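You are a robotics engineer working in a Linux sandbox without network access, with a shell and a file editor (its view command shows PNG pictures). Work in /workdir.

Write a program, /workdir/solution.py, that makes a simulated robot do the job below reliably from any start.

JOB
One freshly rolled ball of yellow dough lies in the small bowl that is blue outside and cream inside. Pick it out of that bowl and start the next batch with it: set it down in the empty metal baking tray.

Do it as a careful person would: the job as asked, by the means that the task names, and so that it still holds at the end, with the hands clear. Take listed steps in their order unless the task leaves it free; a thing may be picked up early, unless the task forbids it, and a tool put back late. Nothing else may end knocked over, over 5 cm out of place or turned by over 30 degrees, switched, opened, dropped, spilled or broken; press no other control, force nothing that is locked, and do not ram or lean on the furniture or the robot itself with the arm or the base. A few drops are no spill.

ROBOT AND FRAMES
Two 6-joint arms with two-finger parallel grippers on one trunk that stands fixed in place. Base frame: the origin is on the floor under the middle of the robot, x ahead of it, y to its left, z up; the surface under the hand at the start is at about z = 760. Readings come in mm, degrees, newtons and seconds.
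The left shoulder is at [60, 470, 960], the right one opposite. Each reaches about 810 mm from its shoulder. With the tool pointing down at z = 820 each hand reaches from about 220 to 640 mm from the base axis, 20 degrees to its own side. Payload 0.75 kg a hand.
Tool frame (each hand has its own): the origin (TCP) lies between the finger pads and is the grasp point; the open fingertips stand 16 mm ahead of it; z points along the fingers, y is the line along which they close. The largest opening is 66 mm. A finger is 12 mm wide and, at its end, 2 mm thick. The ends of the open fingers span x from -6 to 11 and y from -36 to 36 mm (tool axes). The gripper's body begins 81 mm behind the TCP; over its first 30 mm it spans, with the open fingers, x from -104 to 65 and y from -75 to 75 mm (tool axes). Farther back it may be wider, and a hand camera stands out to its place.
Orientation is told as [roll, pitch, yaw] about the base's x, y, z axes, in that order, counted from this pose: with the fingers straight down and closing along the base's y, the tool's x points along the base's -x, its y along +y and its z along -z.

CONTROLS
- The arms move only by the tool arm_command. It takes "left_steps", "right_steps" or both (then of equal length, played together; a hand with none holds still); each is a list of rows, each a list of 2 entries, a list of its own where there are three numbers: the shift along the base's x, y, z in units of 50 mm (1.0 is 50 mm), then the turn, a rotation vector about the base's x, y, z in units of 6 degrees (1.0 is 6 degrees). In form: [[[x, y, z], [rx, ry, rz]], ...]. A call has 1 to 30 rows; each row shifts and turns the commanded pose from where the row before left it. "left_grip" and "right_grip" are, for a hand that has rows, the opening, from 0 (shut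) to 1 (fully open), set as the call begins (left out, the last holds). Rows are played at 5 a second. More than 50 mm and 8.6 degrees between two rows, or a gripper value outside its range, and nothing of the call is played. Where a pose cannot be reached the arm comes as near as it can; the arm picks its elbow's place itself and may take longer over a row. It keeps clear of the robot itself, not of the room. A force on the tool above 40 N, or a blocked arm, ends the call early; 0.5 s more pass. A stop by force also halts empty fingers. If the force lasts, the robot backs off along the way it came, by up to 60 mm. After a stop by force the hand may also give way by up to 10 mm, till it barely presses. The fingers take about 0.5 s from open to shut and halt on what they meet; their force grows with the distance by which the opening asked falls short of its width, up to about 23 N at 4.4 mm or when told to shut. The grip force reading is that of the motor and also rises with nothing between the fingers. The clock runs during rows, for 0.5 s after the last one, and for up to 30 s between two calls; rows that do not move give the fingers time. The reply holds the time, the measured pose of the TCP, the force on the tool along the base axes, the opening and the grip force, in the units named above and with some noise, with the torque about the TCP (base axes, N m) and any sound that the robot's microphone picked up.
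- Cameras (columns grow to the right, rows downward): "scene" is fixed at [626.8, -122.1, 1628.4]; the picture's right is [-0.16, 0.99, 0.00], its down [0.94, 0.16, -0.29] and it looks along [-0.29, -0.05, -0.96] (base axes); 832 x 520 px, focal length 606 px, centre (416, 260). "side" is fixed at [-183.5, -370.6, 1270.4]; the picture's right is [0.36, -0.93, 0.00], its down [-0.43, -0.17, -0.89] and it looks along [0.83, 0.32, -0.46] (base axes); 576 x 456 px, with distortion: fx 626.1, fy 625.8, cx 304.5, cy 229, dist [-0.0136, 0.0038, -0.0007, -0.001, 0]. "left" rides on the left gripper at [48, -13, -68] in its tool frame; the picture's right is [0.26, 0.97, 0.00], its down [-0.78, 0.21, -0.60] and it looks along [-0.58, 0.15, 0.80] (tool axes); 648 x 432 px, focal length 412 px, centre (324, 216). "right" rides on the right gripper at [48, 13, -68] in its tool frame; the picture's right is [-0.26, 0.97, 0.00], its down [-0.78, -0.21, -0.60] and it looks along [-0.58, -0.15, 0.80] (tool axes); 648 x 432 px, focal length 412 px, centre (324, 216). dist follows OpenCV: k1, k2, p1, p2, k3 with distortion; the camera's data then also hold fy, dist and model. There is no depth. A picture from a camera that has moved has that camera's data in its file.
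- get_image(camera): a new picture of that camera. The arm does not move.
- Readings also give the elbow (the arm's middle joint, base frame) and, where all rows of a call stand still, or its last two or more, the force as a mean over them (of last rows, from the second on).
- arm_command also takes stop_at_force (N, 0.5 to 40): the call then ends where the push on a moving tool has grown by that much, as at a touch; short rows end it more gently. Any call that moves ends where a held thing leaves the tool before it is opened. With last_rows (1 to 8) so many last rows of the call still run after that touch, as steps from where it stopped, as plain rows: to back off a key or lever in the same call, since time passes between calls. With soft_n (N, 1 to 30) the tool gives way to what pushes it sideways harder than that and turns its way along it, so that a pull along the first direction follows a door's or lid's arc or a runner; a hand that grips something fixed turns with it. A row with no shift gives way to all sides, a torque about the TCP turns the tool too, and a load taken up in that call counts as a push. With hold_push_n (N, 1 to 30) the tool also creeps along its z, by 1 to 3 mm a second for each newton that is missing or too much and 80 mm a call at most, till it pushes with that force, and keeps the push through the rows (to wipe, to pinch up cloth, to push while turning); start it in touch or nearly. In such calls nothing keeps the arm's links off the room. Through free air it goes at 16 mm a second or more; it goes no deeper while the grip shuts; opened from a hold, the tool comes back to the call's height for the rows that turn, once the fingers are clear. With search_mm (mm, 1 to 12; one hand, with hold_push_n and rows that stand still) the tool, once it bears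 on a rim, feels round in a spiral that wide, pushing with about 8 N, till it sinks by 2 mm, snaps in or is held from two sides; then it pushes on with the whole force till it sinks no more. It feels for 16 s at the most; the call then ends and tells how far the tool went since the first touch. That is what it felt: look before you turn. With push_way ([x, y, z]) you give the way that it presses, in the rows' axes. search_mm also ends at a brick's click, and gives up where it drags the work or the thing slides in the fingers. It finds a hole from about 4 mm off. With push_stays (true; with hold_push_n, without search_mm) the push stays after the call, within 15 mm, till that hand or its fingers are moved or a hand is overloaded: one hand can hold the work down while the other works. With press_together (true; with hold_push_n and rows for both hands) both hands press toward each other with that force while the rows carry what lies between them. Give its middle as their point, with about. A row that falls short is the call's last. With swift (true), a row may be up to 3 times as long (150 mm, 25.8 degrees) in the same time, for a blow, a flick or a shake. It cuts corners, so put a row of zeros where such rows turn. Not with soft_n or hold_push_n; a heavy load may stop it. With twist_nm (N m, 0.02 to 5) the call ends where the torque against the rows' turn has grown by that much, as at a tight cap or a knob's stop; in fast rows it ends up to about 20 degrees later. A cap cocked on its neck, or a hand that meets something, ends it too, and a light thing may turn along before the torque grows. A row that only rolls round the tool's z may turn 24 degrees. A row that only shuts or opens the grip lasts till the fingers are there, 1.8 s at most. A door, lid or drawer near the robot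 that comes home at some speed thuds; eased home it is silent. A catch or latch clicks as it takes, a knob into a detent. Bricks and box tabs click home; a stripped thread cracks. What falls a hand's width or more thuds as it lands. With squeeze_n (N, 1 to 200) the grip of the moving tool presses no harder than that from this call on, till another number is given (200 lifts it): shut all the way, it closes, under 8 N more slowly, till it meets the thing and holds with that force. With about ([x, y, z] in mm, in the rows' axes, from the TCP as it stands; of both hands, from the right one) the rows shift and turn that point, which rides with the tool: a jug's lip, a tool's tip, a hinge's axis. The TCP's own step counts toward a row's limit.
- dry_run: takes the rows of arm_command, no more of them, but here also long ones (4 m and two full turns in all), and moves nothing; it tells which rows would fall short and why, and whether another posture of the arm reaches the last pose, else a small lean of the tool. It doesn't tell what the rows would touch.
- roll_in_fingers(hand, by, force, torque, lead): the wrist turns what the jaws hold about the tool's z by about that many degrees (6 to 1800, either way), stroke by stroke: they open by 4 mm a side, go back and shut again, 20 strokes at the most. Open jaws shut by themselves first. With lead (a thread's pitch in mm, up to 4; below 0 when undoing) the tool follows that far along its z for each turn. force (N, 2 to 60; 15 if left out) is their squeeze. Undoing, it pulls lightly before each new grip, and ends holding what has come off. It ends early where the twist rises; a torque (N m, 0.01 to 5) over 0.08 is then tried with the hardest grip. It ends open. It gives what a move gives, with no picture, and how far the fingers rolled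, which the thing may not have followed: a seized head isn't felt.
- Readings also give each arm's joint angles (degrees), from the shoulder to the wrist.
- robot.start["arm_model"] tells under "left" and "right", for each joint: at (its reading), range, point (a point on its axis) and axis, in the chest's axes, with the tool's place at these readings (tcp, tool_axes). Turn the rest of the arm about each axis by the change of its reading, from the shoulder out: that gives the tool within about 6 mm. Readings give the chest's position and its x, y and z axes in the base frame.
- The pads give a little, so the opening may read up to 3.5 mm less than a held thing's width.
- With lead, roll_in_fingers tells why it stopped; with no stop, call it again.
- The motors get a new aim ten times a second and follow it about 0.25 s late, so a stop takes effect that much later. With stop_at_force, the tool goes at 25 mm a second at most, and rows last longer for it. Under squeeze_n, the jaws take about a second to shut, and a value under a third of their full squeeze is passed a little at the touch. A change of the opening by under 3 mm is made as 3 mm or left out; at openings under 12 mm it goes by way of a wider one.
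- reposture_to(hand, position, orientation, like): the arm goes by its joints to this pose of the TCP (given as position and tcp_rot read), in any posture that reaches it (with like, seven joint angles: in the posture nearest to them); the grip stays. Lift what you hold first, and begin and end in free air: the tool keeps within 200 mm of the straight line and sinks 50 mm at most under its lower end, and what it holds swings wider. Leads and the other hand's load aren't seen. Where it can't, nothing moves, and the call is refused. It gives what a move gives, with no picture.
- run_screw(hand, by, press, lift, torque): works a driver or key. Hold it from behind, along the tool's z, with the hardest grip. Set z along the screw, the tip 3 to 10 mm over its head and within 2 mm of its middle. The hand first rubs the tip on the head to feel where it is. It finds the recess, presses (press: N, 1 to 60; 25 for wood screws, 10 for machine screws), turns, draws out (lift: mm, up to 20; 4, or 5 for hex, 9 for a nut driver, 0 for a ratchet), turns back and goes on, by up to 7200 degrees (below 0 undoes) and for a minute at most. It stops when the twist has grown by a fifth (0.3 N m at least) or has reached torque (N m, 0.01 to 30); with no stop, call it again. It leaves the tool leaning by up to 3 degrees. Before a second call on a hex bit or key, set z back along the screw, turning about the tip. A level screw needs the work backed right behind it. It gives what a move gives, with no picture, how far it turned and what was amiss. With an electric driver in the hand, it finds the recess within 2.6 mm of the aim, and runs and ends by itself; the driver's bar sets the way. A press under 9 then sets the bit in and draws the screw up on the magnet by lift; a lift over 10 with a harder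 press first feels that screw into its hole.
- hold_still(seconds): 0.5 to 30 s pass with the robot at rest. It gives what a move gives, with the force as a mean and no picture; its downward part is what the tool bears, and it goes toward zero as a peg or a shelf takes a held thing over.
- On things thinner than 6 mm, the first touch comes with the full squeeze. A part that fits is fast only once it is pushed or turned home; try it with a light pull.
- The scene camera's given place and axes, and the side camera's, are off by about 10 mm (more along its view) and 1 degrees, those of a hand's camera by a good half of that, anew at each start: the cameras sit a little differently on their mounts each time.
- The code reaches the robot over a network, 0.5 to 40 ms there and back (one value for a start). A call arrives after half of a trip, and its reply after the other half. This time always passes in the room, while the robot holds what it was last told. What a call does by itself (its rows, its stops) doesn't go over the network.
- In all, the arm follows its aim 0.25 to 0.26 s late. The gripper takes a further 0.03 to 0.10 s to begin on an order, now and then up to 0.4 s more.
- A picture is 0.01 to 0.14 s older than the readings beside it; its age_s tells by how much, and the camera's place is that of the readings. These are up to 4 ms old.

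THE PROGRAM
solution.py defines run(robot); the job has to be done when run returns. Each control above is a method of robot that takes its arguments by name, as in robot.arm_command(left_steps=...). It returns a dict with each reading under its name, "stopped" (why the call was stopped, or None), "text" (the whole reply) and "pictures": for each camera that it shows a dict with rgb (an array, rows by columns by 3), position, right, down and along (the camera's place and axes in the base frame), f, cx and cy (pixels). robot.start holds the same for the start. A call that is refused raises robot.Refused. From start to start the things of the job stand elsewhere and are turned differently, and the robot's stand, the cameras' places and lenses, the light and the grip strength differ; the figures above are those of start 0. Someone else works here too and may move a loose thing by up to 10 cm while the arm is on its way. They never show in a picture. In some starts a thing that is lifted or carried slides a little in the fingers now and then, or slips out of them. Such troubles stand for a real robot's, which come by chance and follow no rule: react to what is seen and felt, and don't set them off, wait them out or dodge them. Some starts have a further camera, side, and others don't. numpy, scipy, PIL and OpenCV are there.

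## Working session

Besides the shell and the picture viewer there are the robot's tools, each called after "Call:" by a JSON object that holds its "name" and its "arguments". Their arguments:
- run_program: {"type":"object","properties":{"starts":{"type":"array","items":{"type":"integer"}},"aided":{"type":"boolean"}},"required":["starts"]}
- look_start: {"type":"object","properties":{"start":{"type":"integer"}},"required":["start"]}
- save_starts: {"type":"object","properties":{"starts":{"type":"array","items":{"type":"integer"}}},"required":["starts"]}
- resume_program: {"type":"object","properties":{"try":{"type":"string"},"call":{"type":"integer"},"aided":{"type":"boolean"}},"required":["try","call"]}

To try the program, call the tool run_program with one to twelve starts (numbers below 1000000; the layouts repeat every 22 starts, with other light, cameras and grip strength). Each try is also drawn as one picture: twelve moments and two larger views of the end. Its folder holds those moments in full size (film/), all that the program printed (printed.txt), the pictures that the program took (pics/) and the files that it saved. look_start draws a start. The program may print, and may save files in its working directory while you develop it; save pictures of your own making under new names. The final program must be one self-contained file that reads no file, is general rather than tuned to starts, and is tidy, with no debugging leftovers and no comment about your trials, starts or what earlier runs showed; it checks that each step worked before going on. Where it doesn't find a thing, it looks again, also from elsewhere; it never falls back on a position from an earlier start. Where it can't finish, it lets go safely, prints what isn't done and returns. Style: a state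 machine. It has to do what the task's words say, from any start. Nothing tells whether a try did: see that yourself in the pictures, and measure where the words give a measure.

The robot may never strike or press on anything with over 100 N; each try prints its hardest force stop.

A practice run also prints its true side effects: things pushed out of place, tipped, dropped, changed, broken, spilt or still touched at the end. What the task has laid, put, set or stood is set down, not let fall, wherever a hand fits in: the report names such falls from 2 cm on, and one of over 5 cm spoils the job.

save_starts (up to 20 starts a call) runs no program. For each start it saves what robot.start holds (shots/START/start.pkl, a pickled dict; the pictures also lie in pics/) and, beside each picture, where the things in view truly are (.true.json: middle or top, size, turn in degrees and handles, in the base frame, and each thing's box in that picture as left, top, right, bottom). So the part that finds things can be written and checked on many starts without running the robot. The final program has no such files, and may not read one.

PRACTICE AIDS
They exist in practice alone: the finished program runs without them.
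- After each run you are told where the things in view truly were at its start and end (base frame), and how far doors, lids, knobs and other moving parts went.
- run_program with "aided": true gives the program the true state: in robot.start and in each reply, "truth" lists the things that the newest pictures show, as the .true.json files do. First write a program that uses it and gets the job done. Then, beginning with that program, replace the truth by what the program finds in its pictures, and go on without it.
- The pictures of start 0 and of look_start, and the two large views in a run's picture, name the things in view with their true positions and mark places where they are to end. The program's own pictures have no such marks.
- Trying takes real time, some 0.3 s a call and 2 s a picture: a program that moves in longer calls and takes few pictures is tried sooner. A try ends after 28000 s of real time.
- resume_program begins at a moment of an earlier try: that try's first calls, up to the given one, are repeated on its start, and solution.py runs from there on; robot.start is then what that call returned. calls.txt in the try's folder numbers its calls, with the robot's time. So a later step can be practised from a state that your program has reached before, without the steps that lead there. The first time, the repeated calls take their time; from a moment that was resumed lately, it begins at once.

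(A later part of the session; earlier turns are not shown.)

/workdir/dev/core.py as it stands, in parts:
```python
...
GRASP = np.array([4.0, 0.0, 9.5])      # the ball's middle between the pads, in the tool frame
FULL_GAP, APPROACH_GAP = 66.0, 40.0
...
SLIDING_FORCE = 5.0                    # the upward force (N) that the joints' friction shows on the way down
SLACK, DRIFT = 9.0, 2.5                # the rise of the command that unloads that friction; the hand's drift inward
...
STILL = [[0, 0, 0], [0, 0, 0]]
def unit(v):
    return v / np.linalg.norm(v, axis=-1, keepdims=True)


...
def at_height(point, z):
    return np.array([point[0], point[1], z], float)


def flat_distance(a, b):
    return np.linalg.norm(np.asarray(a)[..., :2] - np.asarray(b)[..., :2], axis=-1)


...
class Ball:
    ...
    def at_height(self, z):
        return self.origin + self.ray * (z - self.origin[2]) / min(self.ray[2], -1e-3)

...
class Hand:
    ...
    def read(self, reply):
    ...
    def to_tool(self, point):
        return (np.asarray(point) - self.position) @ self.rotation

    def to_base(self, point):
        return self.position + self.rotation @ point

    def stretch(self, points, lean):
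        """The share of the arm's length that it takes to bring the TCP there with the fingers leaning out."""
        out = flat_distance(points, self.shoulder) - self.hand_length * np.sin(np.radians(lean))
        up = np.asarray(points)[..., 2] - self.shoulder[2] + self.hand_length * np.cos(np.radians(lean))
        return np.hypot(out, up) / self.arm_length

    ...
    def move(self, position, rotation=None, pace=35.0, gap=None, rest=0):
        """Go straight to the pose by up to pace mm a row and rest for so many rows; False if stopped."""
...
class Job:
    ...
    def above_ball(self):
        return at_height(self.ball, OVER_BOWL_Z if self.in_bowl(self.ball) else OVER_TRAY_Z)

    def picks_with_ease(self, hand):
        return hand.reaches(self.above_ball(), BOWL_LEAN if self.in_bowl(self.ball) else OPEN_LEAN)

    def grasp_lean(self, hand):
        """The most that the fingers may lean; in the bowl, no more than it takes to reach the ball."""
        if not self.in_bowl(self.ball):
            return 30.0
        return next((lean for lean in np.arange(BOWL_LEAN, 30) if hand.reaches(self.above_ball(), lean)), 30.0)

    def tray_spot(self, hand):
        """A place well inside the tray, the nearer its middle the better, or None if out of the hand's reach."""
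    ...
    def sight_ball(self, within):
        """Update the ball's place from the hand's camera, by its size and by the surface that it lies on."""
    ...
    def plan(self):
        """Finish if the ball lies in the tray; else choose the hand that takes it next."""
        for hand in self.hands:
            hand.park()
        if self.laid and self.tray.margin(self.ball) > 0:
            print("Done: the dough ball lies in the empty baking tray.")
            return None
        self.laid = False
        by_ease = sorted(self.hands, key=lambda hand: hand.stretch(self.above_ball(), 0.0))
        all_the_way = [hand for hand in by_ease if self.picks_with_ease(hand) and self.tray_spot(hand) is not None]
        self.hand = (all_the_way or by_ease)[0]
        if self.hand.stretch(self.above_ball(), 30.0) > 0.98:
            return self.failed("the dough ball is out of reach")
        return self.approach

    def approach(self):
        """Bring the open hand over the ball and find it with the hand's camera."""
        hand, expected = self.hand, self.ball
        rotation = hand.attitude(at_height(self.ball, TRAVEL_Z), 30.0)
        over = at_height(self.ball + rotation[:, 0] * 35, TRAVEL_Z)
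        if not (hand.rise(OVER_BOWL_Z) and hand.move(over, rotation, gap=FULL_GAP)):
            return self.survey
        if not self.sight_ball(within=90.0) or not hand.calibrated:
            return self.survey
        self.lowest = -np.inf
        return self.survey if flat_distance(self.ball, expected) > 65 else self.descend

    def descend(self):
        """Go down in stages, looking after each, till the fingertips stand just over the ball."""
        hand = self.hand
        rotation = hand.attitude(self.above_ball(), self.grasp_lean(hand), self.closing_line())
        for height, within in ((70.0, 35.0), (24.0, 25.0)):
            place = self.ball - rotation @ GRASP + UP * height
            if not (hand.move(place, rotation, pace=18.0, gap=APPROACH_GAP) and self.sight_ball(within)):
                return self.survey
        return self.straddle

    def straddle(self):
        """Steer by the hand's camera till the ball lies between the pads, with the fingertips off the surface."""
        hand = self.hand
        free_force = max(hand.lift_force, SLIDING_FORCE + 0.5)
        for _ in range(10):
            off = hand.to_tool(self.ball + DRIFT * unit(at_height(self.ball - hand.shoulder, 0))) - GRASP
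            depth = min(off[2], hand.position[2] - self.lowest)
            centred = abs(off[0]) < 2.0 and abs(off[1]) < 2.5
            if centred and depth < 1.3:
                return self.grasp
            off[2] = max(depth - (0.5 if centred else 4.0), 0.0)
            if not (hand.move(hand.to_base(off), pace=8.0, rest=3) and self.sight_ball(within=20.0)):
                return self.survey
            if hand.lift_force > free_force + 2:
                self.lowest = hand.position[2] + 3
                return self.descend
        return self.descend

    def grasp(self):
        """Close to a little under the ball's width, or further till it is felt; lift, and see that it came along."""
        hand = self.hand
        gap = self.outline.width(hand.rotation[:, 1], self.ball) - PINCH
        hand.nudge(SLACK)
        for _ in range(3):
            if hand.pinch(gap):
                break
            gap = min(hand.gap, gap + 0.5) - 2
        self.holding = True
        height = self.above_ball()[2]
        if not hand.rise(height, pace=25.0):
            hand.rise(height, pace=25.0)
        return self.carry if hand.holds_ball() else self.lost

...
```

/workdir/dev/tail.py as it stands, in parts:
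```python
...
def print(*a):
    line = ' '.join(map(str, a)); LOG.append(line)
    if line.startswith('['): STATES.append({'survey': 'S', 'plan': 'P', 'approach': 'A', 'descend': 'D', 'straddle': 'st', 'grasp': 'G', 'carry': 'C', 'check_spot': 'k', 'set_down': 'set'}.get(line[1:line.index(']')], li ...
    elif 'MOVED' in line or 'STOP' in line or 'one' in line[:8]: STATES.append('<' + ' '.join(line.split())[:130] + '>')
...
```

```bash
cd /workdir && cat > dev/stats.py <<'EOF'
import sys,glob,re,numpy as np
np.set_printoptions(precision=2,suppress=True,linewidth=200)
F=[];D=[];Z=[];MF=[];SUP=[];TOUCH=[]
for d in sorted(sum([glob.glob(a) for a in sys.argv[1:]],[])):
    try: L=open(d+'/log.txt').read().split('\n')
    except: continue
    fs=[];mf=0;last=None
    for l in L:
        m=re.match(r'\s+#\d+ \S+ (\w) \[(.*?)\].*F \[(.*?)\] gap (\S+) f (\S+)',l)
        if m: fs.append(float(m[5])); mf=max(mf,np.linalg.norm(np.array(m[3].split(),float)))
        m=re.match(r'\s+see#\d+ tool \[(.*?)\]',l)
        if m: last=np.array(m[1].split(),float)
        if l.startswith('      pinch'): F.append(np.mean(fs[-8:])); Z.append(last)
        if l.startswith('      dough'): D.append(float(l.split()[1]))
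        m=re.search(r'tray \(array\(.*?\), (\S+)\)',l)
        if m: SUP.append(float(m[1]))
    MF.append(mf)
print('force',np.sort(F)); print('dough',np.sort(D)); print('z',np.sort(np.array(Z)[:,2])); print('maxF',np.array(MF).round()); print('support',np.sort(SUP)[:10])
EOF
python3 dev/stats.py 'runs/019_*'; sed -n '/set_down/,/survey/p' runs/019_start41/log.txt | cut -c1-150;  sed -n '/grasp/,/carry/p' runs/019_start41/log.txt | cut -c1-150
```

```text
force [0.19 0.2  0.23 0.24 0.25 0.26 0.26 0.28 0.28 0.28 0.29 0.29 0.3  0.31 0.31 0.32 0.33 0.34 0.36 0.36 0.39]
dough [20.  20.  20.6 20.8 21.3 21.5 21.7 21.8 21.8 21.8 22.  22.1 22.2 22.3 22.4 22.7 22.8 22.8 22.9 23.3 23.3 23.5 23.5 23.5 23.8 23.9 24.1 24.1 24.1 24.2 24.4 24.6 24.6 24.6 24.6 24.7 24.8 24.9 25.
 25.  25.  25.5]
z [ 6.2  7.1  7.9  8.2  8.3  8.4  8.6  8.8  8.9  9.1  9.3  9.5  9.5  9.5  9.7  9.9 10.  10.  10.1 10.2 10.5]
maxF [16. 27. 27. 24. 27. 24. 25. 26. 27. 26. 28. 25.]
support [0.61 0.61 0.61 0.69 0.71 0.73 0.73 0.74 0.75 0.77]
[set_down] t=34.2 #32
    #33 37.9 r [488.8 -56.9 794. ] rot [  0.  -13.7  43.9] F [1.3 0.9 4.6] gap 22.0 f 0.3
    #34 39.0 r [488.7 -56.7 792.6] rot [  0.  -13.8  43.9] F [2.8 1.9 4.8] gap 22.0 f 0.2
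    #35 40.2 r [488.4 -56.6 788.8] rot [  0.  -13.7  43.8] F [1.5 0.5 4.8] gap 22.0 f 0.3
    #36 41.3 r [488.5 -56.5 786.6] rot [  0.  -13.8  43.8] F [2.7 2.6 4.9] gap 22.0 f 0.0
    #37 42.5 r [488.8 -56.2 783.7] rot [  0.  -13.8  43.9] F [3.3 3.  5.1] gap 22.0 f 0.3
    #38 43.6 r [488.4 -56.4 781.8] rot [  0.  -13.8  43.9] F [2.2 1.5 4.8] gap 22.0 f 0.2
    #39 44.8 r [488.8 -56.  781.7] rot [  0.  -13.9  43.9] F [1.7 1.1 8. ] gap 22.0 f 0.1
    #40 45.9 r [487.4 -57.2 781.9] rot [  0.  -13.4  43.7] F [ 5.5  4.7 -0.1] gap 22.0 f 0.1
    #41 47.1 r [487.9 -58.5 781.9] rot [ -0.1 -13.2  43.8] F [ 3.9  3.3 -0.1] gap 31.2 f 0.0
[survey] t=47.1 #41
[grasp] t=15.0 #13
    #14 16.3 r [ 400.8 -340.   787.2] rot [ 0.1  0.7 21.1] F [-0.1 -0.3 -4.3] gap 39.9 f 0.1
    #15 17.2 r [ 400.8 -339.9  787.3] rot [-0.2  0.7 20.5] F [ 1.9 -0.2 -4.5] gap 30.0 f 0.0
    #16 18.2 r [ 400.8 -339.8  787.4] rot [-0.2  0.7 20.5] F [ 1.6  0.5 -4.6] gap 22.0 f 0.7
    #17 18.9 r [ 400.8 -339.7  787.5] rot [-0.1  0.7 20.5] F [ 1.6  0.3 -4.6] gap 22.0 f 0.4
    #18 19.6 r [ 400.9 -339.7  787.6] rot [-0.1  0.7 20.5] F [ 1.7  0.6 -4.5] gap 22.0 f 1.0
    #19 20.4 r [ 400.9 -339.7  787.7] rot [-0.1  0.7 20.5] F [ 1.2  0.3 -4.5] gap 22.0 f 0.4
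    #20 21.1 r [ 400.9 -339.7  787.7] rot [-0.1  0.7 20.5] F [ 1.5  0.3 -4.2] gap 22.0 f 0.1
    #21 21.9 r [ 400.8 -339.5  787.8] rot [-0.1  0.7 20.5] F [ 1.5  0.3 -4.2] gap 22.0 f 0.5
    #22 22.6 r [ 400.9 -339.5  787.9] rot [-0.1  0.7 20.5] F [ 1.4  0.9 -3.9] gap 22.0 f 0.4
    #23 23.4 r [ 400.9 -339.5  787.9] rot [-0.1  0.7 20.5] F [ 1.8  0.6 -4. ] gap 22.0 f 0.4
    #24 24.1 r [ 400.9 -339.5  788. ] rot [-0.1  0.7 20.5] F [ 1.4  0.6 -4. ] gap 22.0 f 0.2
    #25 24.9 r [ 400.9 -339.5  788.1] rot [-0.1  0.6 20.5] F [ 1.7  0.9 -3.7] gap 22.0 f 0.1
      pinch 22.4 -> 22.0 True
    #26 26.6 r [ 399.3 -340.8  879. ] rot [-0.2  1.7 20.5] F [-0.2  1.4 -9.4] gap 22.0 f 0.1
      dough 20.8
      holds#27 True T [ 398. -341.  869.] top+14 ext [29. 25.]
[carry] t=26.6 #27
```

```bash
cd /workdir && for f in $(grep -lE 'see#[0-9]+ tool \[ *\S+ +\S+ +(6\.2|7\.1)\]' runs/019_*/log.txt); do echo $f; grep -B7 -A6 -E 'see#[0-9]+ tool \[ *\S+ +\S+ +(6\.2|7\.1)\]' $f | cut -c1-170; done
```

```text
runs/019_start32/log.txt
    #10 16.8 r [456.9 -89.4 784.7] rot [-0.1 -0.3 43.8] F [2.2 2.5 4.8] gap 39.9 f 0.2
      see#11 tool [6.3 2.7 7.9] size [9.2] w 25.6 oval 1.11 axis 6 base [450.5 -91.8 776.7] T [450. -90. 778.] top+13 ext [28. 25.]
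    #12 18.1 r [456.5 -89.8 783.7] rot [-0.2 -0.2 43.6] F [5.  3.8 5.2] gap 39.9 f 0.0
      see#13 tool [5.7 2.8 7. ] size [8.2] w 25.7 oval 1.11 axis 5 base [450.5 -91.7 776.7] T [450. -90. 778.] top+13 ext [28. 25.]
    #14 19.5 r [456.4 -89.7 783.7] rot [-0.3 -0.2 43.5] F [-0.5 -2.4  5.8] gap 40.3 f 0.0
      see#15 tool [5.7 2.6 7. ] size [8.4] w 25.6 oval 1.11 axis 5 base [450.5 -91.7 776.7] T [450. -90. 778.] top+13 ext [28. 25.]
    #16 20.9 r [456.3 -89.4 783.8] rot [-0.4 -0.3 43.3] F [ -9.4 -12.5   4.5] gap 40.3 f 0.9
      see#17 tool [5.8 2.3 7.1] size [8.4] w 25.6 oval 1.11 axis 7 base [450.6 -91.7 776.7] T [450. -90. 778.] top+13 ext [28. 25.]
[grasp] t=20.9 #17
    #18 22.1 r [450.6 -88.3 784. ] rot [-0.3  0.8 43.7] F [-11.8 -12.3  -0.3] gap 39.9 f 0.0
    #19 23.0 r [450.1 -87.7 784.2] rot [-0.1  0.7 43.6] F [-8.1 -8.  -0.5] gap 30.0 f 0.1
    #20 23.9 r [450.2 -87.6 786. ] rot [-0.1  0.9 43.6] F [-10.6 -11.2  -0.2] gap 22.0 f 0.3
    #21 24.7 r [450.3 -87.5 786.1] rot [-0.1  0.9 43.6] F [-12.3 -12.8  -0.1] gap 22.0 f 0.2
    #22 25.4 r [450.3 -87.3 786.3] rot [-0.1  0.9 43.6] F [-11.5 -11.7  -0.1] gap 22.0 f 0.1
runs/019_start34/log.txt
      see#7 tool [ 4.6  1.1 80.3] size [82.3] w 25.5 oval 1.12 axis 8 base [ 405.1 -139.8  776. ] T [ 400. -140.  778.] top+13 ext [28. 25.]
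    #8 13.6 r [ 412.6 -133.4  814.9] rot [-0.3 -0.7 43.8] F [4.5 3.3 5. ] gap 40.0 f 0.2
      see#9 tool [11.9  3.8 38.5] size [40.4] w 25.4 oval 1.13 axis 8 base [ 401.9 -138.7  776.2] T [ 400. -140.  778.] top+13 ext [28. 25.]
[straddle] t=13.6 #9
    #10 15.8 r [ 407.6 -133.8  787.8] rot [-0.3 -0.7 43.8] F [4.5 3.5 5.4] gap 40.0 f 0.0
      see#11 tool [ 9.2  2.7 11.5] size [13.3] w 25.4 oval 1.12 axis 7 base [ 399.3 -138.2  776.2] T [ 400. -140.  778.] top+13 ext [28. 25.]
    #12 17.2 r [ 403.5 -135.9  782.4] rot [-0.4 -0.4 43.8] F [8.3 7.3 4.2] gap 39.8 f 0.2
      see#13 tool [4.8 1.9 6.2] size [8.] w 25.5 oval 1.11 axis 5 base [ 398.7 -137.8  776.2] T [ 400. -140.  778.] top+13 ext [28. 25.]
[grasp] t=17.2 #13
    #14 18.4 r [ 401.9 -137.   782.7] rot [-0.4  0.  43.8] F [11.6 10.2 -4.5] gap 40.0 f 0.1
    #15 19.3 r [ 401.4 -137.4  782.5] rot [-0.4  0.1 43.8] F [12.7 11.4 -4.6] gap 29.9 f 0.1
    #16 20.2 r [ 400.8 -138.2  782.5] rot [-0.5  0.4 43.8] F [10.   9.  -5.2] gap 22.1 f 0.0
    #17 20.9 r [ 400.6 -138.2  782.5] rot [-0.5  0.4 43.8] F [ 8.9  7.6 -5.3] gap 22.1 f 0.2
    #18 21.6 r [ 400.5 -138.3  782.6] rot [-0.5  0.4 43.9] F [ 7.3  6.4 -4.5] gap 22.1 f 0.0
```

```bash
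cd /workdir && python3 - <<'EOF'
s=open('dev/core.py').read()
a=s.index('    def straddle(self):'); b=s.index('    def grasp(self):')
s=s[:a]+'''    def straddle(self):
        """Steer by the hand's camera till the ball lies between the pads, with the fingertips off the surface."""
        hand = self.hand
        free_force = max(hand.lift_force, SLIDING_FORCE + 0.5)
        for _ in range(12):
            off = hand.to_tool(self.ball + DRIFT * unit(at_height(self.ball - hand.shoulder, 0))) - GRASP
            miss = max(abs(off[0]) / 3.0, abs(off[1]) / 4.0)
            depth = min(off[2], hand.position[2] - self.lowest)
            if depth < -2.0:
                break
            if miss < 1.0 and depth < 1.3:
                return self.grasp
            # A sideways step lets the soft joints sink, so it is only taken with room below.
            step = [0, 0, depth - 0.5] if miss < 0.7 and depth < 9 else [off[0], off[1], depth - 6.0]
            if not (hand.move(hand.to_base(step), pace=8.0, rest=3) and self.sight_ball(within=20.0)):
                return self.survey
            if hand.lift_force > free_force + 2:
                self.lowest = hand.position[2] + 3
                break
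        return self.descend

'''+s[b:]
assert s.count("pace=18.0, gap=APPROACH_GAP)")==1
s=s.replace("pace=18.0, gap=APPROACH_GAP)","pace=18.0, gap=APPROACH_GAP, rest=2)")
open('dev/core.py','w').write(s)
EOF
cat dev/core.py dev/tail.py > solution.py; python3 -c "import solution"
```

```text
(no output)
```

Call:
{"name": "run_program", "arguments": {"starts": [1002,2347,50004,70013,123457,300021,450456,600100,777777,888801,999983,64]}}

```text
start 1002: the program ran to its end; ended at 106 s after 93 calls; force stops 0; side effects: none; picture: runs/020_start1002/film.png
truly, at the start (base frame, mm): dough ball middle [400.0, -140.0, 778.0]; spare baking tray top [541.0, 128.0, 763.0], turned 95.0 degrees; small bowl middle [400.0, -140.0, 794.0], turned -90.0 degrees; spare baking tray middle [541.0, 128.0, 774.0], turned 95.0 degrees; dough ball middle [650.0, -166.0, 774.0]; dough ball middle [662.0, -209.0, 773.0]; dough ball middle [614.0, -352.0, 773.0]; dough ball middle [661.0, -261.0, 774.0]
truly, at the end (base frame, mm): dough ball middle [519.0, 168.0, 771.0]; spare baking tray top [542.0, 129.0, 763.0], turned 95.0 degrees; small bowl middle [400.0, -140.0, 794.0], turned -90.0 degrees; dough ball middle [614.0, -352.0, 773.0]
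S P A D st G p1 C k set S P A D st G p1 C k set S P <Done: the dough ball lies in the empty baking tray.>

start 2347: the program ran to its end; ended at 105 s after 92 calls; force stops 0; side effects: none; picture: runs/020_start2347/film.png
truly, at the start (base frame, mm): dough ball middle [400.0, -140.0, 778.0]; spare baking tray top [553.0, 132.0, 763.0], turned 89.0 degrees; small bowl middle [400.0, -140.0, 794.0], turned -90.0 degrees; spare baking tray middle [553.0, 132.0, 774.0], turned 89.0 degrees; dough ball middle [650.0, -166.0, 774.0]; dough ball middle [662.0, -209.0, 773.0]; dough ball middle [614.0, -352.0, 773.0]; dough ball middle [661.0, -261.0, 774.0]; tray of dough balls middle [666.0, -274.0, 774.0], turned -87.0 degrees; dough ball middle [661.0, -305.0, 772.0]
truly, at the end (base frame, mm): dough ball middle [533.0, 172.0, 772.0]; spare baking tray top [553.0, 132.0, 763.0], turned 89.0 degrees; small bowl middle [400.0, -140.0, 794.0], turned -90.0 degrees; countertop oven timer dial middle [643.0, 559.0, 1025.0], turned to 0.0 degrees (shut 0.0, open 270.0); dough ball middle [614.0, -352.0, 773.0]
truly, parts that move: countertop oven timer dial turns from 0 (shut) to 270 (open) degrees: 0 at the start, 0 to 0 on the way, 0 at the end
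S P A D st G p1 C k set S P A D st G p1 C k set S P <Done: the dough ball lies in the empty baking tray.>

start 50004: the program ran to its end; ended at 110 s after 90 calls; force stops 0; side effects: none; picture: runs/020_start50004/film.png
truly, at the start (base frame, mm): dough ball middle [400.0, -40.0, 778.0]; spare baking tray top [539.0, 337.0, 763.0], turned 76.0 degrees; small bowl middle [400.0, -40.0, 794.0], turned -90.0 degrees; spare baking tray middle [539.0, 337.0, 774.0], turned 76.0 degrees; countertop oven timer dial middle [643.0, 658.0, 1025.0], turned to 0.0 degrees (shut 0.0, open 270.0); dough ball middle [650.0, -66.0, 774.0]; countertop oven temperature dial middle [643.0, 658.0, 1147.0], turned to 0.0 degrees (shut 0.0, open 270.0); dough ball middle [662.0, -110.0, 773.0]; dough ball middle [661.0, -161.0, 774.0]; dough ball middle [614.0, -253.0, 773.0]; tray of dough balls middle [666.0, -175.0, 774.0], turned -87.0 degrees; dough ball middle [699.0, -67.0, 774.0]; dough ball middle [661.0, -205.0, 772.0]; dough ball middle [697.0, -106.0, 772.0]; dough ball middle [702.0, -147.0, 773.0]; dough ball middle [661.0, -256.0, 774.0]
truly, at the end (base frame, mm): dough ball middle [555.0, 340.0, 772.0]; spare baking tray top [539.0, 337.0, 763.0], turned 76.0 degrees; spare baking tray middle [539.0, 337.0, 774.0], turned 76.0 degrees; countertop oven timer dial middle [643.0, 658.0, 1025.0], turned to 0.0 degrees (shut 0.0, open 270.0)
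truly, parts that move: countertop oven timer dial turns from 0 (shut) to 270 (open) degrees: 0 at the start, 0 to 0 on the way, 0 at the end; countertop oven temperature dial turns from 0 (shut) to 270 (open) degrees: 0 at the start, 0 to 0 on the way, 0 at the end
S P A D st G p1 C k set S P A D st G p1 C k set S P <Done: the dough ball lies in the empty baking tray.>

start 70013: the program ran to its end; ended at 111 s after 93 calls; force stops 0; side effects: none; picture: runs/020_start70013/film.png
truly, at the start (base frame, mm): dough ball middle [400.0, -40.0, 778.0]; spare baking tray top [545.0, 286.0, 763.0], turned -87.0 degrees; spare baking tray middle [545.0, 286.0, 774.0], turned -87.0 degrees; small bowl middle [400.0, -40.0, 794.0], turned -90.0 degrees; dough ball middle [650.0, -66.0, 774.0]; dough ball middle [614.0, -252.0, 773.0]; dough ball middle [662.0, -109.0, 773.0]; dough ball middle [661.0, -161.0, 774.0]; countertop oven timer dial middle [643.0, 659.0, 1025.0], turned to 0.0 degrees (shut 0.0, open 270.0); dough ball middle [661.0, -205.0, 772.0]; tray of dough balls middle [666.0, -174.0, 774.0], turned -87.0 degrees; dough ball middle [697.0, -106.0, 772.0]; dough ball middle [699.0, -67.0, 774.0]; dough ball middle [661.0, -255.0, 774.0]; dough ball middle [702.0, -147.0, 773.0]
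truly, at the end (base frame, mm): dough ball middle [546.0, 289.0, 773.0]; spare baking tray top [545.0, 286.0, 763.0], turned -87.0 degrees; spare baking tray middle [545.0, 286.0, 774.0], turned -87.0 degrees; countertop oven timer dial middle [643.0, 659.0, 1025.0], turned to 0.0 degrees (shut 0.0, open 270.0)
truly, parts that move: countertop oven timer dial turns from 0 (shut) to 270 (open) degrees: 0 at the start, 0 to 0 on the way, 0 at the end
S P A D st G p1 C k set S P A D st G p1 C k set S P <Done: the dough ball lies in the empty baking tray.>

start 123457: the program ran to its end; ended at 107 s after 93 calls; force stops 0; side effects: none; picture: runs/020_start123457/film.png
truly, at the start (base frame, mm): dough ball middle [400.0, -140.0, 778.0]; spare baking tray top [553.0, 132.0, 763.0], turned 89.0 degrees; small bowl middle [400.0, -140.0, 794.0], turned -90.0 degrees; spare baking tray middle [553.0, 132.0, 774.0], turned 89.0 degrees; dough ball middle [650.0, -166.0, 774.0]; dough ball middle [662.0, -210.0, 773.0]; dough ball middle [614.0, -353.0, 773.0]; dough ball middle [661.0, -261.0, 774.0]; tray of dough balls middle [666.0, -275.0, 774.0], turned -87.0 degrees; dough ball middle [661.0, -305.0, 772.0]; dough ball middle [697.0, -206.0, 772.0]; dough ball middle [699.0, -167.0, 774.0]; dough ball middle [702.0, -247.0, 773.0]; dough ball middle [661.0, -356.0, 774.0]; dough ball middle [707.0, -303.0, 773.0]; dough ball middle [740.0, -160.0, 773.0]
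truly, at the end (base frame, mm): dough ball middle [521.0, 153.0, 771.0]; spare baking tray top [553.0, 132.0, 763.0], turned 89.0 degrees; small bowl middle [400.0, -140.0, 794.0], turned -90.0 degrees; dough ball middle [614.0, -353.0, 773.0]
S P A D st G p1 C k set S P A D st G p1 C k set S P <Done: the dough ball lies in the empty baking tray.>

start 300021: the program ran to its end; ended at 61 s after 46 calls; force stops 0; side effects: none; picture: runs/020_start300021/film.png
truly, at the start (base frame, mm): dough ball middle [400.0, -240.0, 778.0]; spare baking tray top [534.0, 95.0, 763.0], turned -175.0 degrees; small bowl middle [400.0, -240.0, 794.0], turned -90.0 degrees; spare baking tray middle [534.0, 95.0, 774.0], turned -175.0 degrees; dough ball middle [650.0, -266.0, 774.0]; dough ball middle [662.0, -310.0, 773.0]; dough ball middle [661.0, -361.0, 774.0]; dough ball middle [614.0, -453.0, 773.0]; dough ball middle [661.0, -405.0, 772.0]; tray of dough balls middle [666.0, -375.0, 774.0], turned -87.0 degrees; dough ball middle [697.0, -306.0, 772.0]; dough ball middle [699.0, -267.0, 774.0]; dough ball middle [702.0, -347.0, 773.0]; dough ball middle [661.0, -456.0, 774.0]; dough ball middle [707.0, -403.0, 773.0]; dough ball middle [740.0, -260.0, 773.0]
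truly, at the end (base frame, mm): dough ball middle [469.0, 30.0, 772.0]; spare baking tray top [533.0, 92.0, 763.0], turned -175.0 degrees; small bowl middle [400.0, -240.0, 794.0], turned -90.0 degrees; dough ball middle [614.0, -453.0, 773.0]
S P A D st G p1 C k set S P <Done: the dough ball lies in the empty baking tray.>

start 450456: the program ran to its end; ended at 105 s after 90 calls; force stops 0; side effects: none; picture: runs/020_start450456/film.png
truly, at the start (base frame, mm): dough ball middle [400.0, -40.0, 778.0]; spare baking tray top [546.0, 291.0, 763.0], turned 96.0 degrees; spare baking tray middle [546.0, 291.0, 774.0], turned 96.0 degrees; small bowl middle [400.0, -40.0, 794.0], turned -90.0 degrees; dough ball middle [650.0, -66.0, 774.0]; dough ball middle [662.0, -110.0, 773.0]; countertop oven timer dial middle [643.0, 658.0, 1025.0], turned to 0.0 degrees (shut 0.0, open 270.0); dough ball middle [661.0, -161.0, 774.0]; dough ball middle [614.0, -253.0, 773.0]; dough ball middle [699.0, -67.0, 774.0]; tray of dough balls middle [666.0, -175.0, 774.0], turned -87.0 degrees; dough ball middle [697.0, -106.0, 772.0]; dough ball middle [661.0, -205.0, 772.0]; dough ball middle [702.0, -147.0, 773.0]
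truly, at the end (base frame, mm): dough ball middle [550.0, 312.0, 771.0]; spare baking tray top [546.0, 291.0, 763.0], turned 96.0 degrees; spare baking tray middle [546.0, 291.0, 774.0], turned 96.0 degrees; countertop oven timer dial middle [643.0, 658.0, 1025.0], turned to 0.0 degrees (shut 0.0, open 270.0)
truly, parts that move: countertop oven timer dial turns from 0 (shut) to 270 (open) degrees: 0 at the start, 0 to 0 on the way, 0 at the end
S P A D st G p1 C k set S P A D st G p1 C k set S P <Done: the dough ball lies in the empty baking tray.>

start 600100: the program ran to its end; ended at 61 s after 51 calls; force stops 0; side effects: none; picture: runs/020_start600100/film.png
truly, at the start (base frame, mm): dough ball middle [400.0, -40.0, 778.0]; spare baking tray top [546.0, 291.0, 763.0], turned 96.0 degrees; small bowl middle [400.0, -40.0, 794.0], turned -90.0 degrees; spare baking tray middle [546.0, 291.0, 774.0], turned 96.0 degrees; dough ball middle [650.0, -66.0, 774.0]; dough ball middle [662.0, -110.0, 773.0]; dough ball middle [614.0, -253.0, 773.0]; dough ball middle [661.0, -161.0, 774.0]; tray of dough balls middle [666.0, -175.0, 774.0], turned -87.0 degrees; dough ball middle [661.0, -205.0, 772.0]; dough ball middle [697.0, -106.0, 772.0]; dough ball middle [699.0, -67.0, 774.0]; dough ball middle [702.0, -147.0, 773.0]; dough ball middle [661.0, -256.0, 774.0]; dough ball middle [707.0, -203.0, 773.0]; dough ball middle [740.0, -60.0, 773.0]
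truly, at the end (base frame, mm): dough ball middle [523.0, 314.0, 771.0]; spare baking tray top [546.0, 292.0, 763.0], turned 96.0 degrees; spare baking tray middle [546.0, 292.0, 774.0], turned 96.0 degrees; dough ball middle [614.0, -253.0, 773.0]
S P A D st G p1 C k set S P <Done: the dough ball lies in the empty baking tray.>

start 777777: the program ran to its end; ended at 106 s after 90 calls; force stops 0; side effects: none; picture: runs/020_start777777/film.png
truly, at the start (base frame, mm): dough ball middle [400.0, -40.0, 778.0]; spare baking tray top [547.0, 229.0, 763.0], turned 180.0 degrees; small bowl middle [400.0, -40.0, 794.0], turned -90.0 degrees; spare baking tray middle [547.0, 229.0, 774.0], turned 180.0 degrees
truly, at the end (base frame, mm): dough ball middle [555.0, 239.0, 771.0]; spare baking tray top [547.0, 229.0, 763.0], turned 180.0 degrees; spare baking tray middle [547.0, 229.0, 774.0], turned 180.0 degrees; countertop oven timer dial middle [643.0, 658.0, 1025.0], turned to 0.0 degrees (shut 0.0, open 270.0)
truly, parts that move: countertop oven timer dial turns from 0 (shut) to 270 (open) degrees: 0 at the start, 0 to 0 on the way, 0 at the end
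S P A D st G p1 C k set S P A D st G p1 C k set S P <Done: the dough ball lies in the empty baking tray.>

start 888801: the program ran to its end; ended at 53 s after 46 calls; force stops 0; side effects: none; picture: runs/020_start888801/film.png
truly, at the start (base frame, mm): dough ball middle [400.0, -340.0, 778.0]; spare baking tray top [530.0, -24.0, 763.0], turned -12.0 degrees; small bowl middle [400.0, -340.0, 794.0], turned -90.0 degrees; spare baking tray middle [530.0, -24.0, 774.0], turned -12.0 degrees; dough ball middle [650.0, -366.0, 774.0]; dough ball middle [662.0, -409.0, 773.0]; dough ball middle [614.0, -552.0, 773.0]; dough ball middle [661.0, -461.0, 774.0]; dough ball middle [661.0, -505.0, 772.0]; tray of dough balls middle [666.0, -474.0, 774.0], turned -87.0 degrees; dough ball middle [697.0, -406.0, 772.0]; dough ball middle [699.0, -367.0, 774.0]; dough ball middle [702.0, -447.0, 773.0]; dough ball middle [661.0, -555.0, 774.0]; dough ball middle [707.0, -503.0, 773.0]; dough ball middle [740.0, -360.0, 773.0]
truly, at the end (base frame, mm): dough ball middle [447.0, -77.0, 772.0]; spare baking tray top [528.0, -24.0, 763.0], turned -13.0 degrees; small bowl middle [400.0, -340.0, 794.0], turned -90.0 degrees; countertop oven timer dial middle [643.0, 358.0, 1025.0], turned to 0.0 degrees (shut 0.0, open 270.0); countertop oven temperature dial middle [643.0, 358.0, 1147.0], turned to 0.0 degrees (shut 0.0, open 270.0); dough ball middle [614.0, -552.0, 773.0]
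truly, parts that move: countertop oven timer dial turns from 0 (shut) to 270 (open) degrees: 0 at the start, 0 to 0 on the way, 0 at the end; countertop oven temperature dial turns from 0 (shut) to 270 (open) degrees: 0 at the start, 0 to 0 on the way, 0 at the end
S P A D st G p1 C k set S P <Done: the dough ball lies in the empty baking tray.>

start 999983: the program ran to its end; ended at 104 s after 89 calls; force stops 0; side effects: none; picture: runs/020_start999983/film.png
truly, at the start (base frame, mm): dough ball middle [400.0, -140.0, 778.0]; spare baking tray top [546.0, 152.0, 763.0], turned 4.0 degrees; small bowl middle [400.0, -140.0, 794.0], turned -90.0 degrees; spare baking tray middle [546.0, 152.0, 774.0], turned 4.0 degrees; dough ball middle [650.0, -166.0, 774.0]; dough ball middle [662.0, -209.0, 773.0]; dough ball middle [661.0, -261.0, 774.0]; dough ball middle [614.0, -352.0, 773.0]; tray of dough balls middle [666.0, -274.0, 774.0], turned -87.0 degrees; dough ball middle [661.0, -305.0, 772.0]
truly, at the end (base frame, mm): dough ball middle [529.0, 163.0, 772.0]; spare baking tray top [546.0, 152.0, 763.0], turned 4.0 degrees; small bowl middle [400.0, -140.0, 794.0], turned -90.0 degrees; countertop oven timer dial middle [643.0, 559.0, 1025.0], turned to 0.0 degrees (shut 0.0, open 270.0); countertop oven temperature dial middle [643.0, 559.0, 1147.0], turned to 0.0 degrees (shut 0.0, open 270.0); dough ball middle [614.0, -352.0, 773.0]
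truly, parts that move: countertop oven timer dial turns from 0 (shut) to 270 (open) degrees: 0 at the start, 0 to 0 on the way, 0 at the end; countertop oven temperature dial turns from 0 (shut) to 270 (open) degrees: 0 at the start, 0 to 0 on the way, 0 at the end
S P A D st G p1 C k set S P A D st G p1 C k set S P <Done: the dough ball lies in the empty baking tray.>

start 64: the program ran to its end; ended at 105 s after 90 calls; force stops 0; side effects: none; picture: runs/020_start64/film.png
truly, at the start (base frame, mm): dough ball middle [400.0, -40.0, 778.0]; spare baking tray top [539.0, 337.0, 763.0], turned 76.0 degrees; small bowl middle [400.0, -40.0, 794.0], turned -90.0 degrees; spare baking tray middle [539.0, 337.0, 774.0], turned 76.0 degrees; dough ball middle [650.0, -66.0, 774.0]; dough ball middle [662.0, -110.0, 773.0]; dough ball middle [661.0, -161.0, 774.0]; dough ball middle [614.0, -253.0, 773.0]; tray of dough balls middle [666.0, -175.0, 774.0], turned -87.0 degrees; dough ball middle [661.0, -205.0, 772.0]; dough ball middle [699.0, -67.0, 774.0]; dough ball middle [697.0, -106.0, 772.0]; dough ball middle [702.0, -147.0, 773.0]; dough ball middle [661.0, -256.0, 774.0]; dough ball middle [707.0, -203.0, 773.0]
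truly, at the end (base frame, mm): dough ball middle [548.0, 333.0, 771.0]; spare baking tray top [539.0, 336.0, 763.0], turned 76.0 degrees; spare baking tray middle [539.0, 336.0, 774.0], turned 76.0 degrees; countertop oven timer dial middle [643.0, 658.0, 1025.0], turned to 0.0 degrees (shut 0.0, open 270.0)
truly, parts that move: countertop oven timer dial turns from 0 (shut) to 270 (open) degrees: 0 at the start, 0 to 0 on the way, 0 at the end; countertop oven temperature dial turns from 0 (shut) to 270 (open) degrees: 0 at the start, 0 to 0 on the way, 0 at the end
S P A D st G p1 C k set S P A D st G p1 C k set S P <Done: the dough ball lies in the empty baking tray.>
```

```bash
cd /workdir && python3 dev/stats.py 'runs/020_*'; grep -vE 'gap 22\.[0-9] f' runs/020_start600100/log.txt | cut -c1-150 | head -40; python3 - <<'EOF'
import glob,re,numpy as np
out=[]
for d in sorted(glob.glob('runs/019_*')+glob.glob('runs/010_*')):
    v=[]
    for l in open(d+'/log.txt'):
        m=re.match(r'\s+#\d+ \S+ (\w) \[(.*?)\]',l)
        if m: pos=np.array(m[2].split(),float)
        m=re.match(r'\s+holds#(\d+) True T \[(.*?)\]',l)
        if m: v.append(round(pos[2]-float(m[2].split()[2])))
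    out.append(str(v))
print(' '.join(out))
EOF
```

```text
force [0.15 0.17 0.2  0.2  0.2  0.21 0.23 0.24 0.25 0.25 0.25 0.25 0.26 0.28 0.3  0.3  0.3  0.31 0.31 0.33 0.33]
dough [19.3 19.5 20.3 20.6 20.8 20.8 21.  21.3 21.4 21.7 22.1 22.2 22.6 22.8 22.8 23.  23.  23.2 23.2 23.3 23.5 23.5 23.7 23.7 23.9 24.2 24.2 24.5 24.5 24.5 24.6 24.6 24.9 25.  25.  25.1 25.3 25.4 25.4
 25.4 25.7 25.7]
z [ 7.6  8.1  8.6  8.9  8.9  9.1  9.1  9.2  9.5  9.6  9.6  9.7  9.7  9.7  9.7 10.1 10.3 10.4 10.5 10.7 10.7]
maxF [27. 26. 27. 28. 28. 26. 29. 26. 27. 27. 25. 26.]
support [0.53 0.56 0.56 0.59 0.6  0.6  0.62 0.63 0.66 0.67]
[survey] t=0.0 #0
    #1 2.9 r [ 272.4 -420.5 1007.1] rot [0.6 0.  0.1] F [11.2  3.3  3.4] gap 66.0 f 0.1
    #2 4.6 l [ 270.7  422.3 1003.1] rot [0.2 0.5 0. ] F [10.  -4.6  4.5] gap 66.0 f 0.1
   bowl [380. -16. 827.] ball [380.5 -15.9 773. ] tray (array([525.9, 313.3]), 0.88) T none
[plan] t=4.6 #3
[approach] t=4.6 #3
    #4 10.5 l [359.2  18.5 907.6] rot [ -0.4 -12.8 -56.3] F [-10.9  16.1  -2.6] gap 66.0 f 0.0
      see#5 tool [-31.8   5.8 143.1] size [146.5] w 26.7 oval 1.08 axis 23 base [398.  -31.  775.1] T none
[descend] t=10.5 #5
    #6 13.3 l [396.2 -36.4 853.5] rot [ -0.1 -10.7 -56.5] F [-16.6  23.6  -0.7] gap 40.0 f 0.0
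      see#7 tool [14.4 10.  76.2] size [78.5] w 26.4 oval 1.08 axis 5 base [404.4 -30.9 775.9] T none
    #8 15.1 l [407.6 -33.  814.3] rot [  0.  -11.3 -55.9] F [ 1.3 -3.   5.5] gap 40.0 f 0.0
      see#9 tool [12.4 -3.4 36.5] size [38.5] w 26.3 oval 1.06 axis 13 base [401.9 -30.7 776.1] T none
[straddle] t=15.1 #9
    #10 17.2 l [405.8 -31.7 793.6] rot [  0.  -11.4 -55.9] F [ 3.4 -3.5  5.2] gap 40.0 f 0.0
      see#11 tool [ 6.  -4.2 17. ] size [19.7] w 26.3 oval 1.08 axis 10 base [400.9 -32.  775.7] T none
    #12 18.6 l [400.9 -33.3 787.3] rot [ -0.1 -10.8 -55.9] F [-11.2  17.3   3.7] gap 40.0 f 0.1
      see#13 tool [ 2.3 -0.3 11.3] size [13.8] w 26.2 oval 1.08 axis 8 base [400.6 -33.4 775.8] T none
    #14 19.9 l [403.6 -36.9 791.5] rot [ -0.1 -11.  -55.9] F [-15.5  24.3   2.6] gap 40.0 f 0.0
      see#15 tool [ 7.2  0.7 14.5] size [16.8] w 26.3 oval 1.08 axis 8 base [401.7 -33.  775.9] T none
    #16 21.4 l [403.7 -37.7 786.7] rot [ -0.1 -10.8 -55.9] F [-12.2  18.9   3.6] gap 40.0 f 0.1
      see#17 tool [6.9 0.6 9.6] size [12.] w 26.3 oval 1.08 axis 10 base [401.4 -33.2 775.9] T none
[grasp] t=21.4 #17
    #18 22.6 l [402.8 -36.1 787. ] rot [ -0.1 -10.2 -55.9] F [-11.5  18.2  -0.1] gap 40.0 f 0.0
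    #19 23.3 l [402.7 -36.1 787.1] rot [ -0.1 -10.2 -55.9] F [-2.9  4.7  0.2] gap 31.1 f 0.0
    #20 24.2 l [402.7 -36.3 787.1] rot [ -0.1 -10.3 -55.9] F [ 2.6 -3.6  0.6] gap 23.0 f 0.3
    #21 24.9 l [402.7 -36.3 787.1] rot [ -0.1 -10.3 -55.9] F [ 2.9 -3.7  0.6] gap 23.0 f 0.4
    #22 25.7 l [402.7 -36.3 787.1] rot [ -0.1 -10.3 -55.9] F [ 2.7 -3.4  0.6] gap 23.0 f 0.0
    #23 26.4 l [402.6 -36.4 787.1] rot [ -0.1 -10.3 -55.9] F [ 2.5 -3.1  0.2] gap 23.0 f 0.1
    #24 27.1 l [402.6 -36.4 787. ] rot [ -0.1 -10.3 -55.9] F [ 2.  -2.9  0. ] gap 23.0 f 0.1
    #25 27.9 l [402.6 -36.4 787. ] rot [ -0.1 -10.3 -55.9] F [ 2.2 -2.8  0.2] gap 23.0 f 0.6
    #26 28.6 l [402.6 -36.5 787. ] rot [ -0.1 -10.3 -55.9] F [ 2.1 -2.5  0.5] gap 23.0 f 0.3
    #27 29.3 l [402.5 -36.5 787. ] rot [ -0.1 -10.3 -55.9] F [ 2.1 -2.6  0.2] gap 23.0 f 0.1
    #28 30.1 l [402.5 -36.5 787. ] rot [ -0.1 -10.3 -55.9] F [ 1.7 -2.   0.6] gap 23.0 f 0.2
    #29 30.8 l [402.5 -36.5 787. ] rot [ -0.1 -10.3 -55.9] F [ 1.7 -2.1  0.2] gap 23.0 f 0.2
      pinch 22.8 -> 23.0 True
    #30 32.5 l [401.9 -36.1 862.3] rot [ -0.1  -8.4 -55.9] F [ 1.  -0.5 -8.4] gap 23.0 f 0.2
    #31 33.5 l [402.9 -37.7 886.7] rot [ -0.1  -8.5 -55.9] F [ 0.2 -0.5 -7.9] gap 23.0 f 0.6
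      dough 24.6
      holds#32 True T none
[7, 7, 66, 9, 9] [9, 10, 10, 10] [6, 5, 5, 6] [10, 11] [7, 7, 10, 10] [10, 10, 8, 8] [8, 10, 8, 8] [12, 13, 8, 10] [9, 10] [9, 10, 10, 9] [8, 8, 10, 10] [9, 10] [9, 11] [8, 8, 12, 10] [8, 7, 11, 10] [10, 11, 8, 8] [4, 4, 8, 10] [10, 11] [10, 10, 12, 12] [9, 8, 10, 11] [11, 13, 12, 13] [8, 9, 8, 9] [10, 13, 10, 12] [10, 10]
```

View /workdir/runs/020_start600100/film.png

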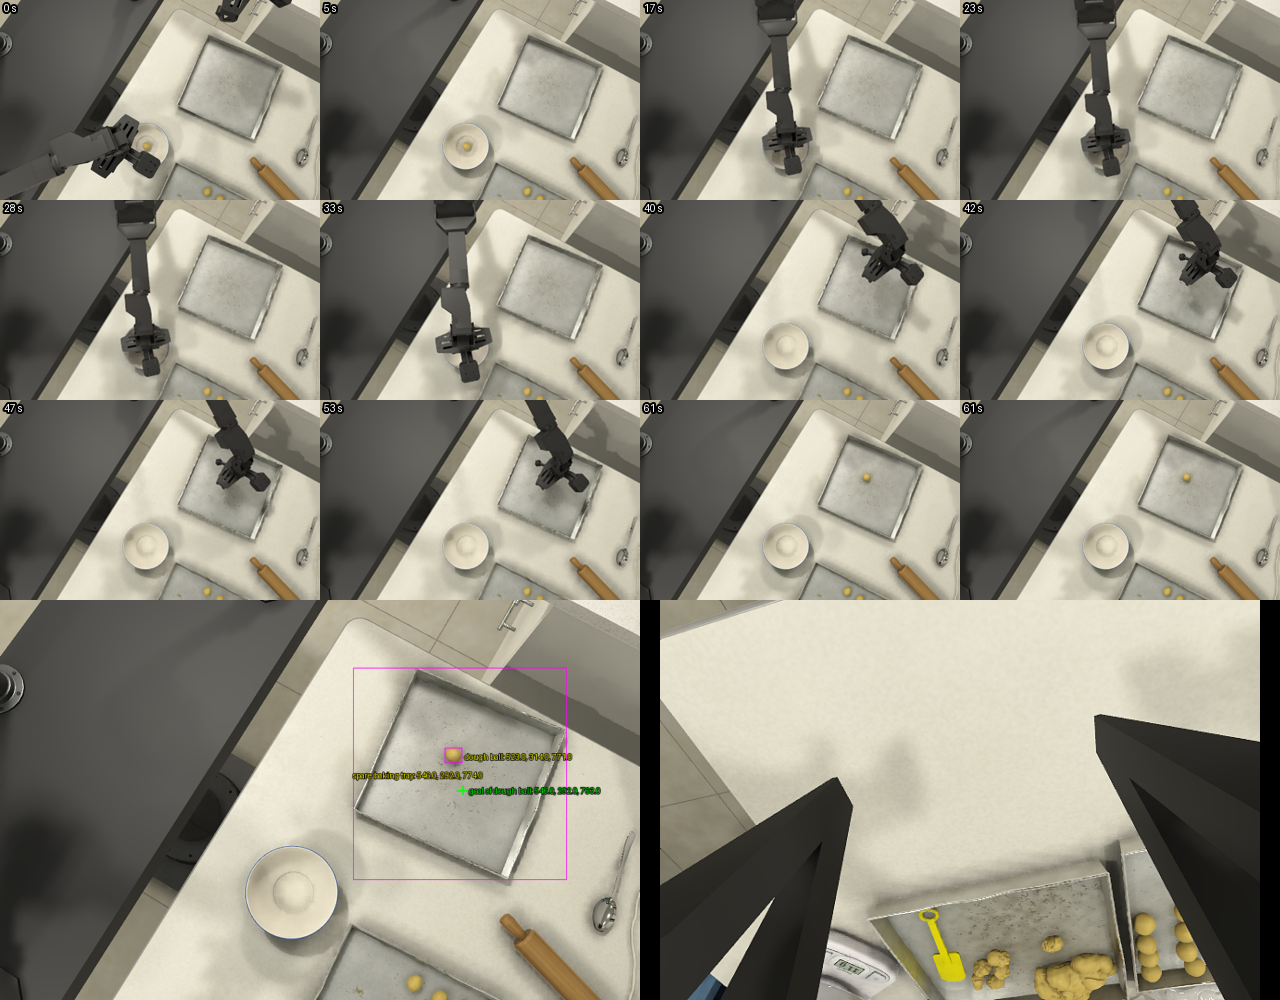

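```bash
cd /workdir && python3 - <<'EOF'
s=open('dev/core.py').read()
def rep(a,b):
    global s
    assert s.count(a)==1,(s.count(a),a)
    s=s.replace(a,b)
rep('''        if not self.sight_ball(within=90.0) or not hand.calibrated:
            return self.survey
        self.lowest = -np.inf
        return self.survey if flat_distance(self.ball, expected) > 65 else self.descend
''','''        if not self.sight_ball(within=90.0) or not hand.calibrated or flat_distance(self.ball, expected) > 65:
            return self.survey
        self.lowest = -np.inf
        return self.descend if self.picks_with_ease(hand) or hand is self.best_hand() else self.plan
''')
rep('''        by_ease = sorted(self.hands, key=lambda hand: hand.stretch(self.above_ball(), 0.0))
        all_the_way = [hand for hand in by_ease if self.picks_with_ease(hand) and self.tray_spot(hand) is not None]
        self.hand = (all_the_way or by_ease)[0]
''','''        self.hand = self.best_hand()
''')
rep('''    def grasp_lean(self, hand):''','''    def best_hand(self):
        """A hand that can take the ball all the way to the tray, else the one that is nearest to it."""
        by_ease = sorted(self.hands, key=lambda hand: hand.stretch(self.above_ball(), 0.0))
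        all_the_way = [hand for hand in by_ease if self.picks_with_ease(hand) and self.tray_spot(hand) is not None]
        return (all_the_way or by_ease)[0]

    def grasp_lean(self, hand):''')
open('dev/core.py','w').write(s)
EOF
cat > dev/faults.py <<'EOF'


# ======== fault injection (practice only) ========
FAULTS = {(531,-28): ('slip','right',0.55), (530,-24): ('slip','right',1.0), (543,151): ('lift',), (622,242): ('slip','left',0.45),
          (546,249): ('ball',-70,60), (535,143): ('tray',-60,-70), (534,95): ('tray',60,60), (546,291): ('blind',2,False),
          (541,-47): ('blind',99,True), (545,286): ('slip','right',0.5), (591,157): ('slip','right',0.3), (547,229): ('ball',30,-40)}
_run = run
def run(robot):
    T = [t for t in robot.start['truth'] if t['name'] == 'spare baking tray' and 'centre' in t][0]['centre']
    fault = FAULTS[min(FAULTS, key=lambda k: np.hypot(k[0] - T[0], k[1] - T[1]))]
    STATES.append(str(fault)); done = []; phase = ['']
    for n in ('carry', 'grasp', 'survey', 'set_down'):
        def w(n=n, f=getattr(Job, n)):
            def g(self):
                phase[0] = n; r = f(self); phase[0] = ''
                if n == 'survey' and not done:
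                    if fault[0] == 'ball': d = np.array([*fault[1:], 0.]); self.ball = self.ball + d; self.bowl = self.bowl + d; done.append(1)
                    if fault[0] == 'tray': self.tray.middle = self.tray.middle + fault[1:]; done.append(1)
                return r
            g.__name__ = n; setattr(Job, n, g)
        w()
    class R:
        start = dict(robot.start); Refused = robot.Refused
        def get_image(self, camera):
            rep = robot.get_image(camera=camera)
            if fault[0] == 'blind' and camera == 'scene' and len(done) < fault[1]:
                done.append(1); p = rep['pictures']['scene']; p['rgb'] = np.full_like(p['rgb'], 180)
            return rep
        def arm_command(self, **k):
            s = 'left' if 'left_steps' in k else 'right'; rows = k[s + '_steps']
            flat = np.linalg.norm(np.sum([r[0] for r in rows], axis=0)[:2]) * 50
            hit = fault[0] == 'slip' and phase[0] == 'carry' and s == fault[1] and flat > 60
            hit = hit or fault[0] == 'lift' and phase[0] == 'grasp' and len(rows) > 3
            if hit and not done:
                done.append(1); n = max(1, int(round(len(rows) * (0.5 if fault[0] == 'lift' else fault[2]))))
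                rep = robot.arm_command(**{s + '_steps': rows[:n]}); g = rep[s + '_finger_gap']
                robot.arm_command(**{s + '_steps': [STILL], s + '_grip': (g + 7) / 66})
                rep = robot.arm_command(**{s + '_steps': [STILL], s + '_grip': g / 66})
                rep['stopped'] = 'The call stopped: injected slip'
                return rep
            return robot.arm_command(**k)
    if fault[0] == 'blind' and fault[2]: R.start['pictures'] = {k: v for k, v in R.start['pictures'].items() if k != 'side'}
    _run(R())
EOF
cat dev/core.py dev/tail.py dev/faults.py > solution.py; python3 -c "import solution"
```

```text
(no output)
```

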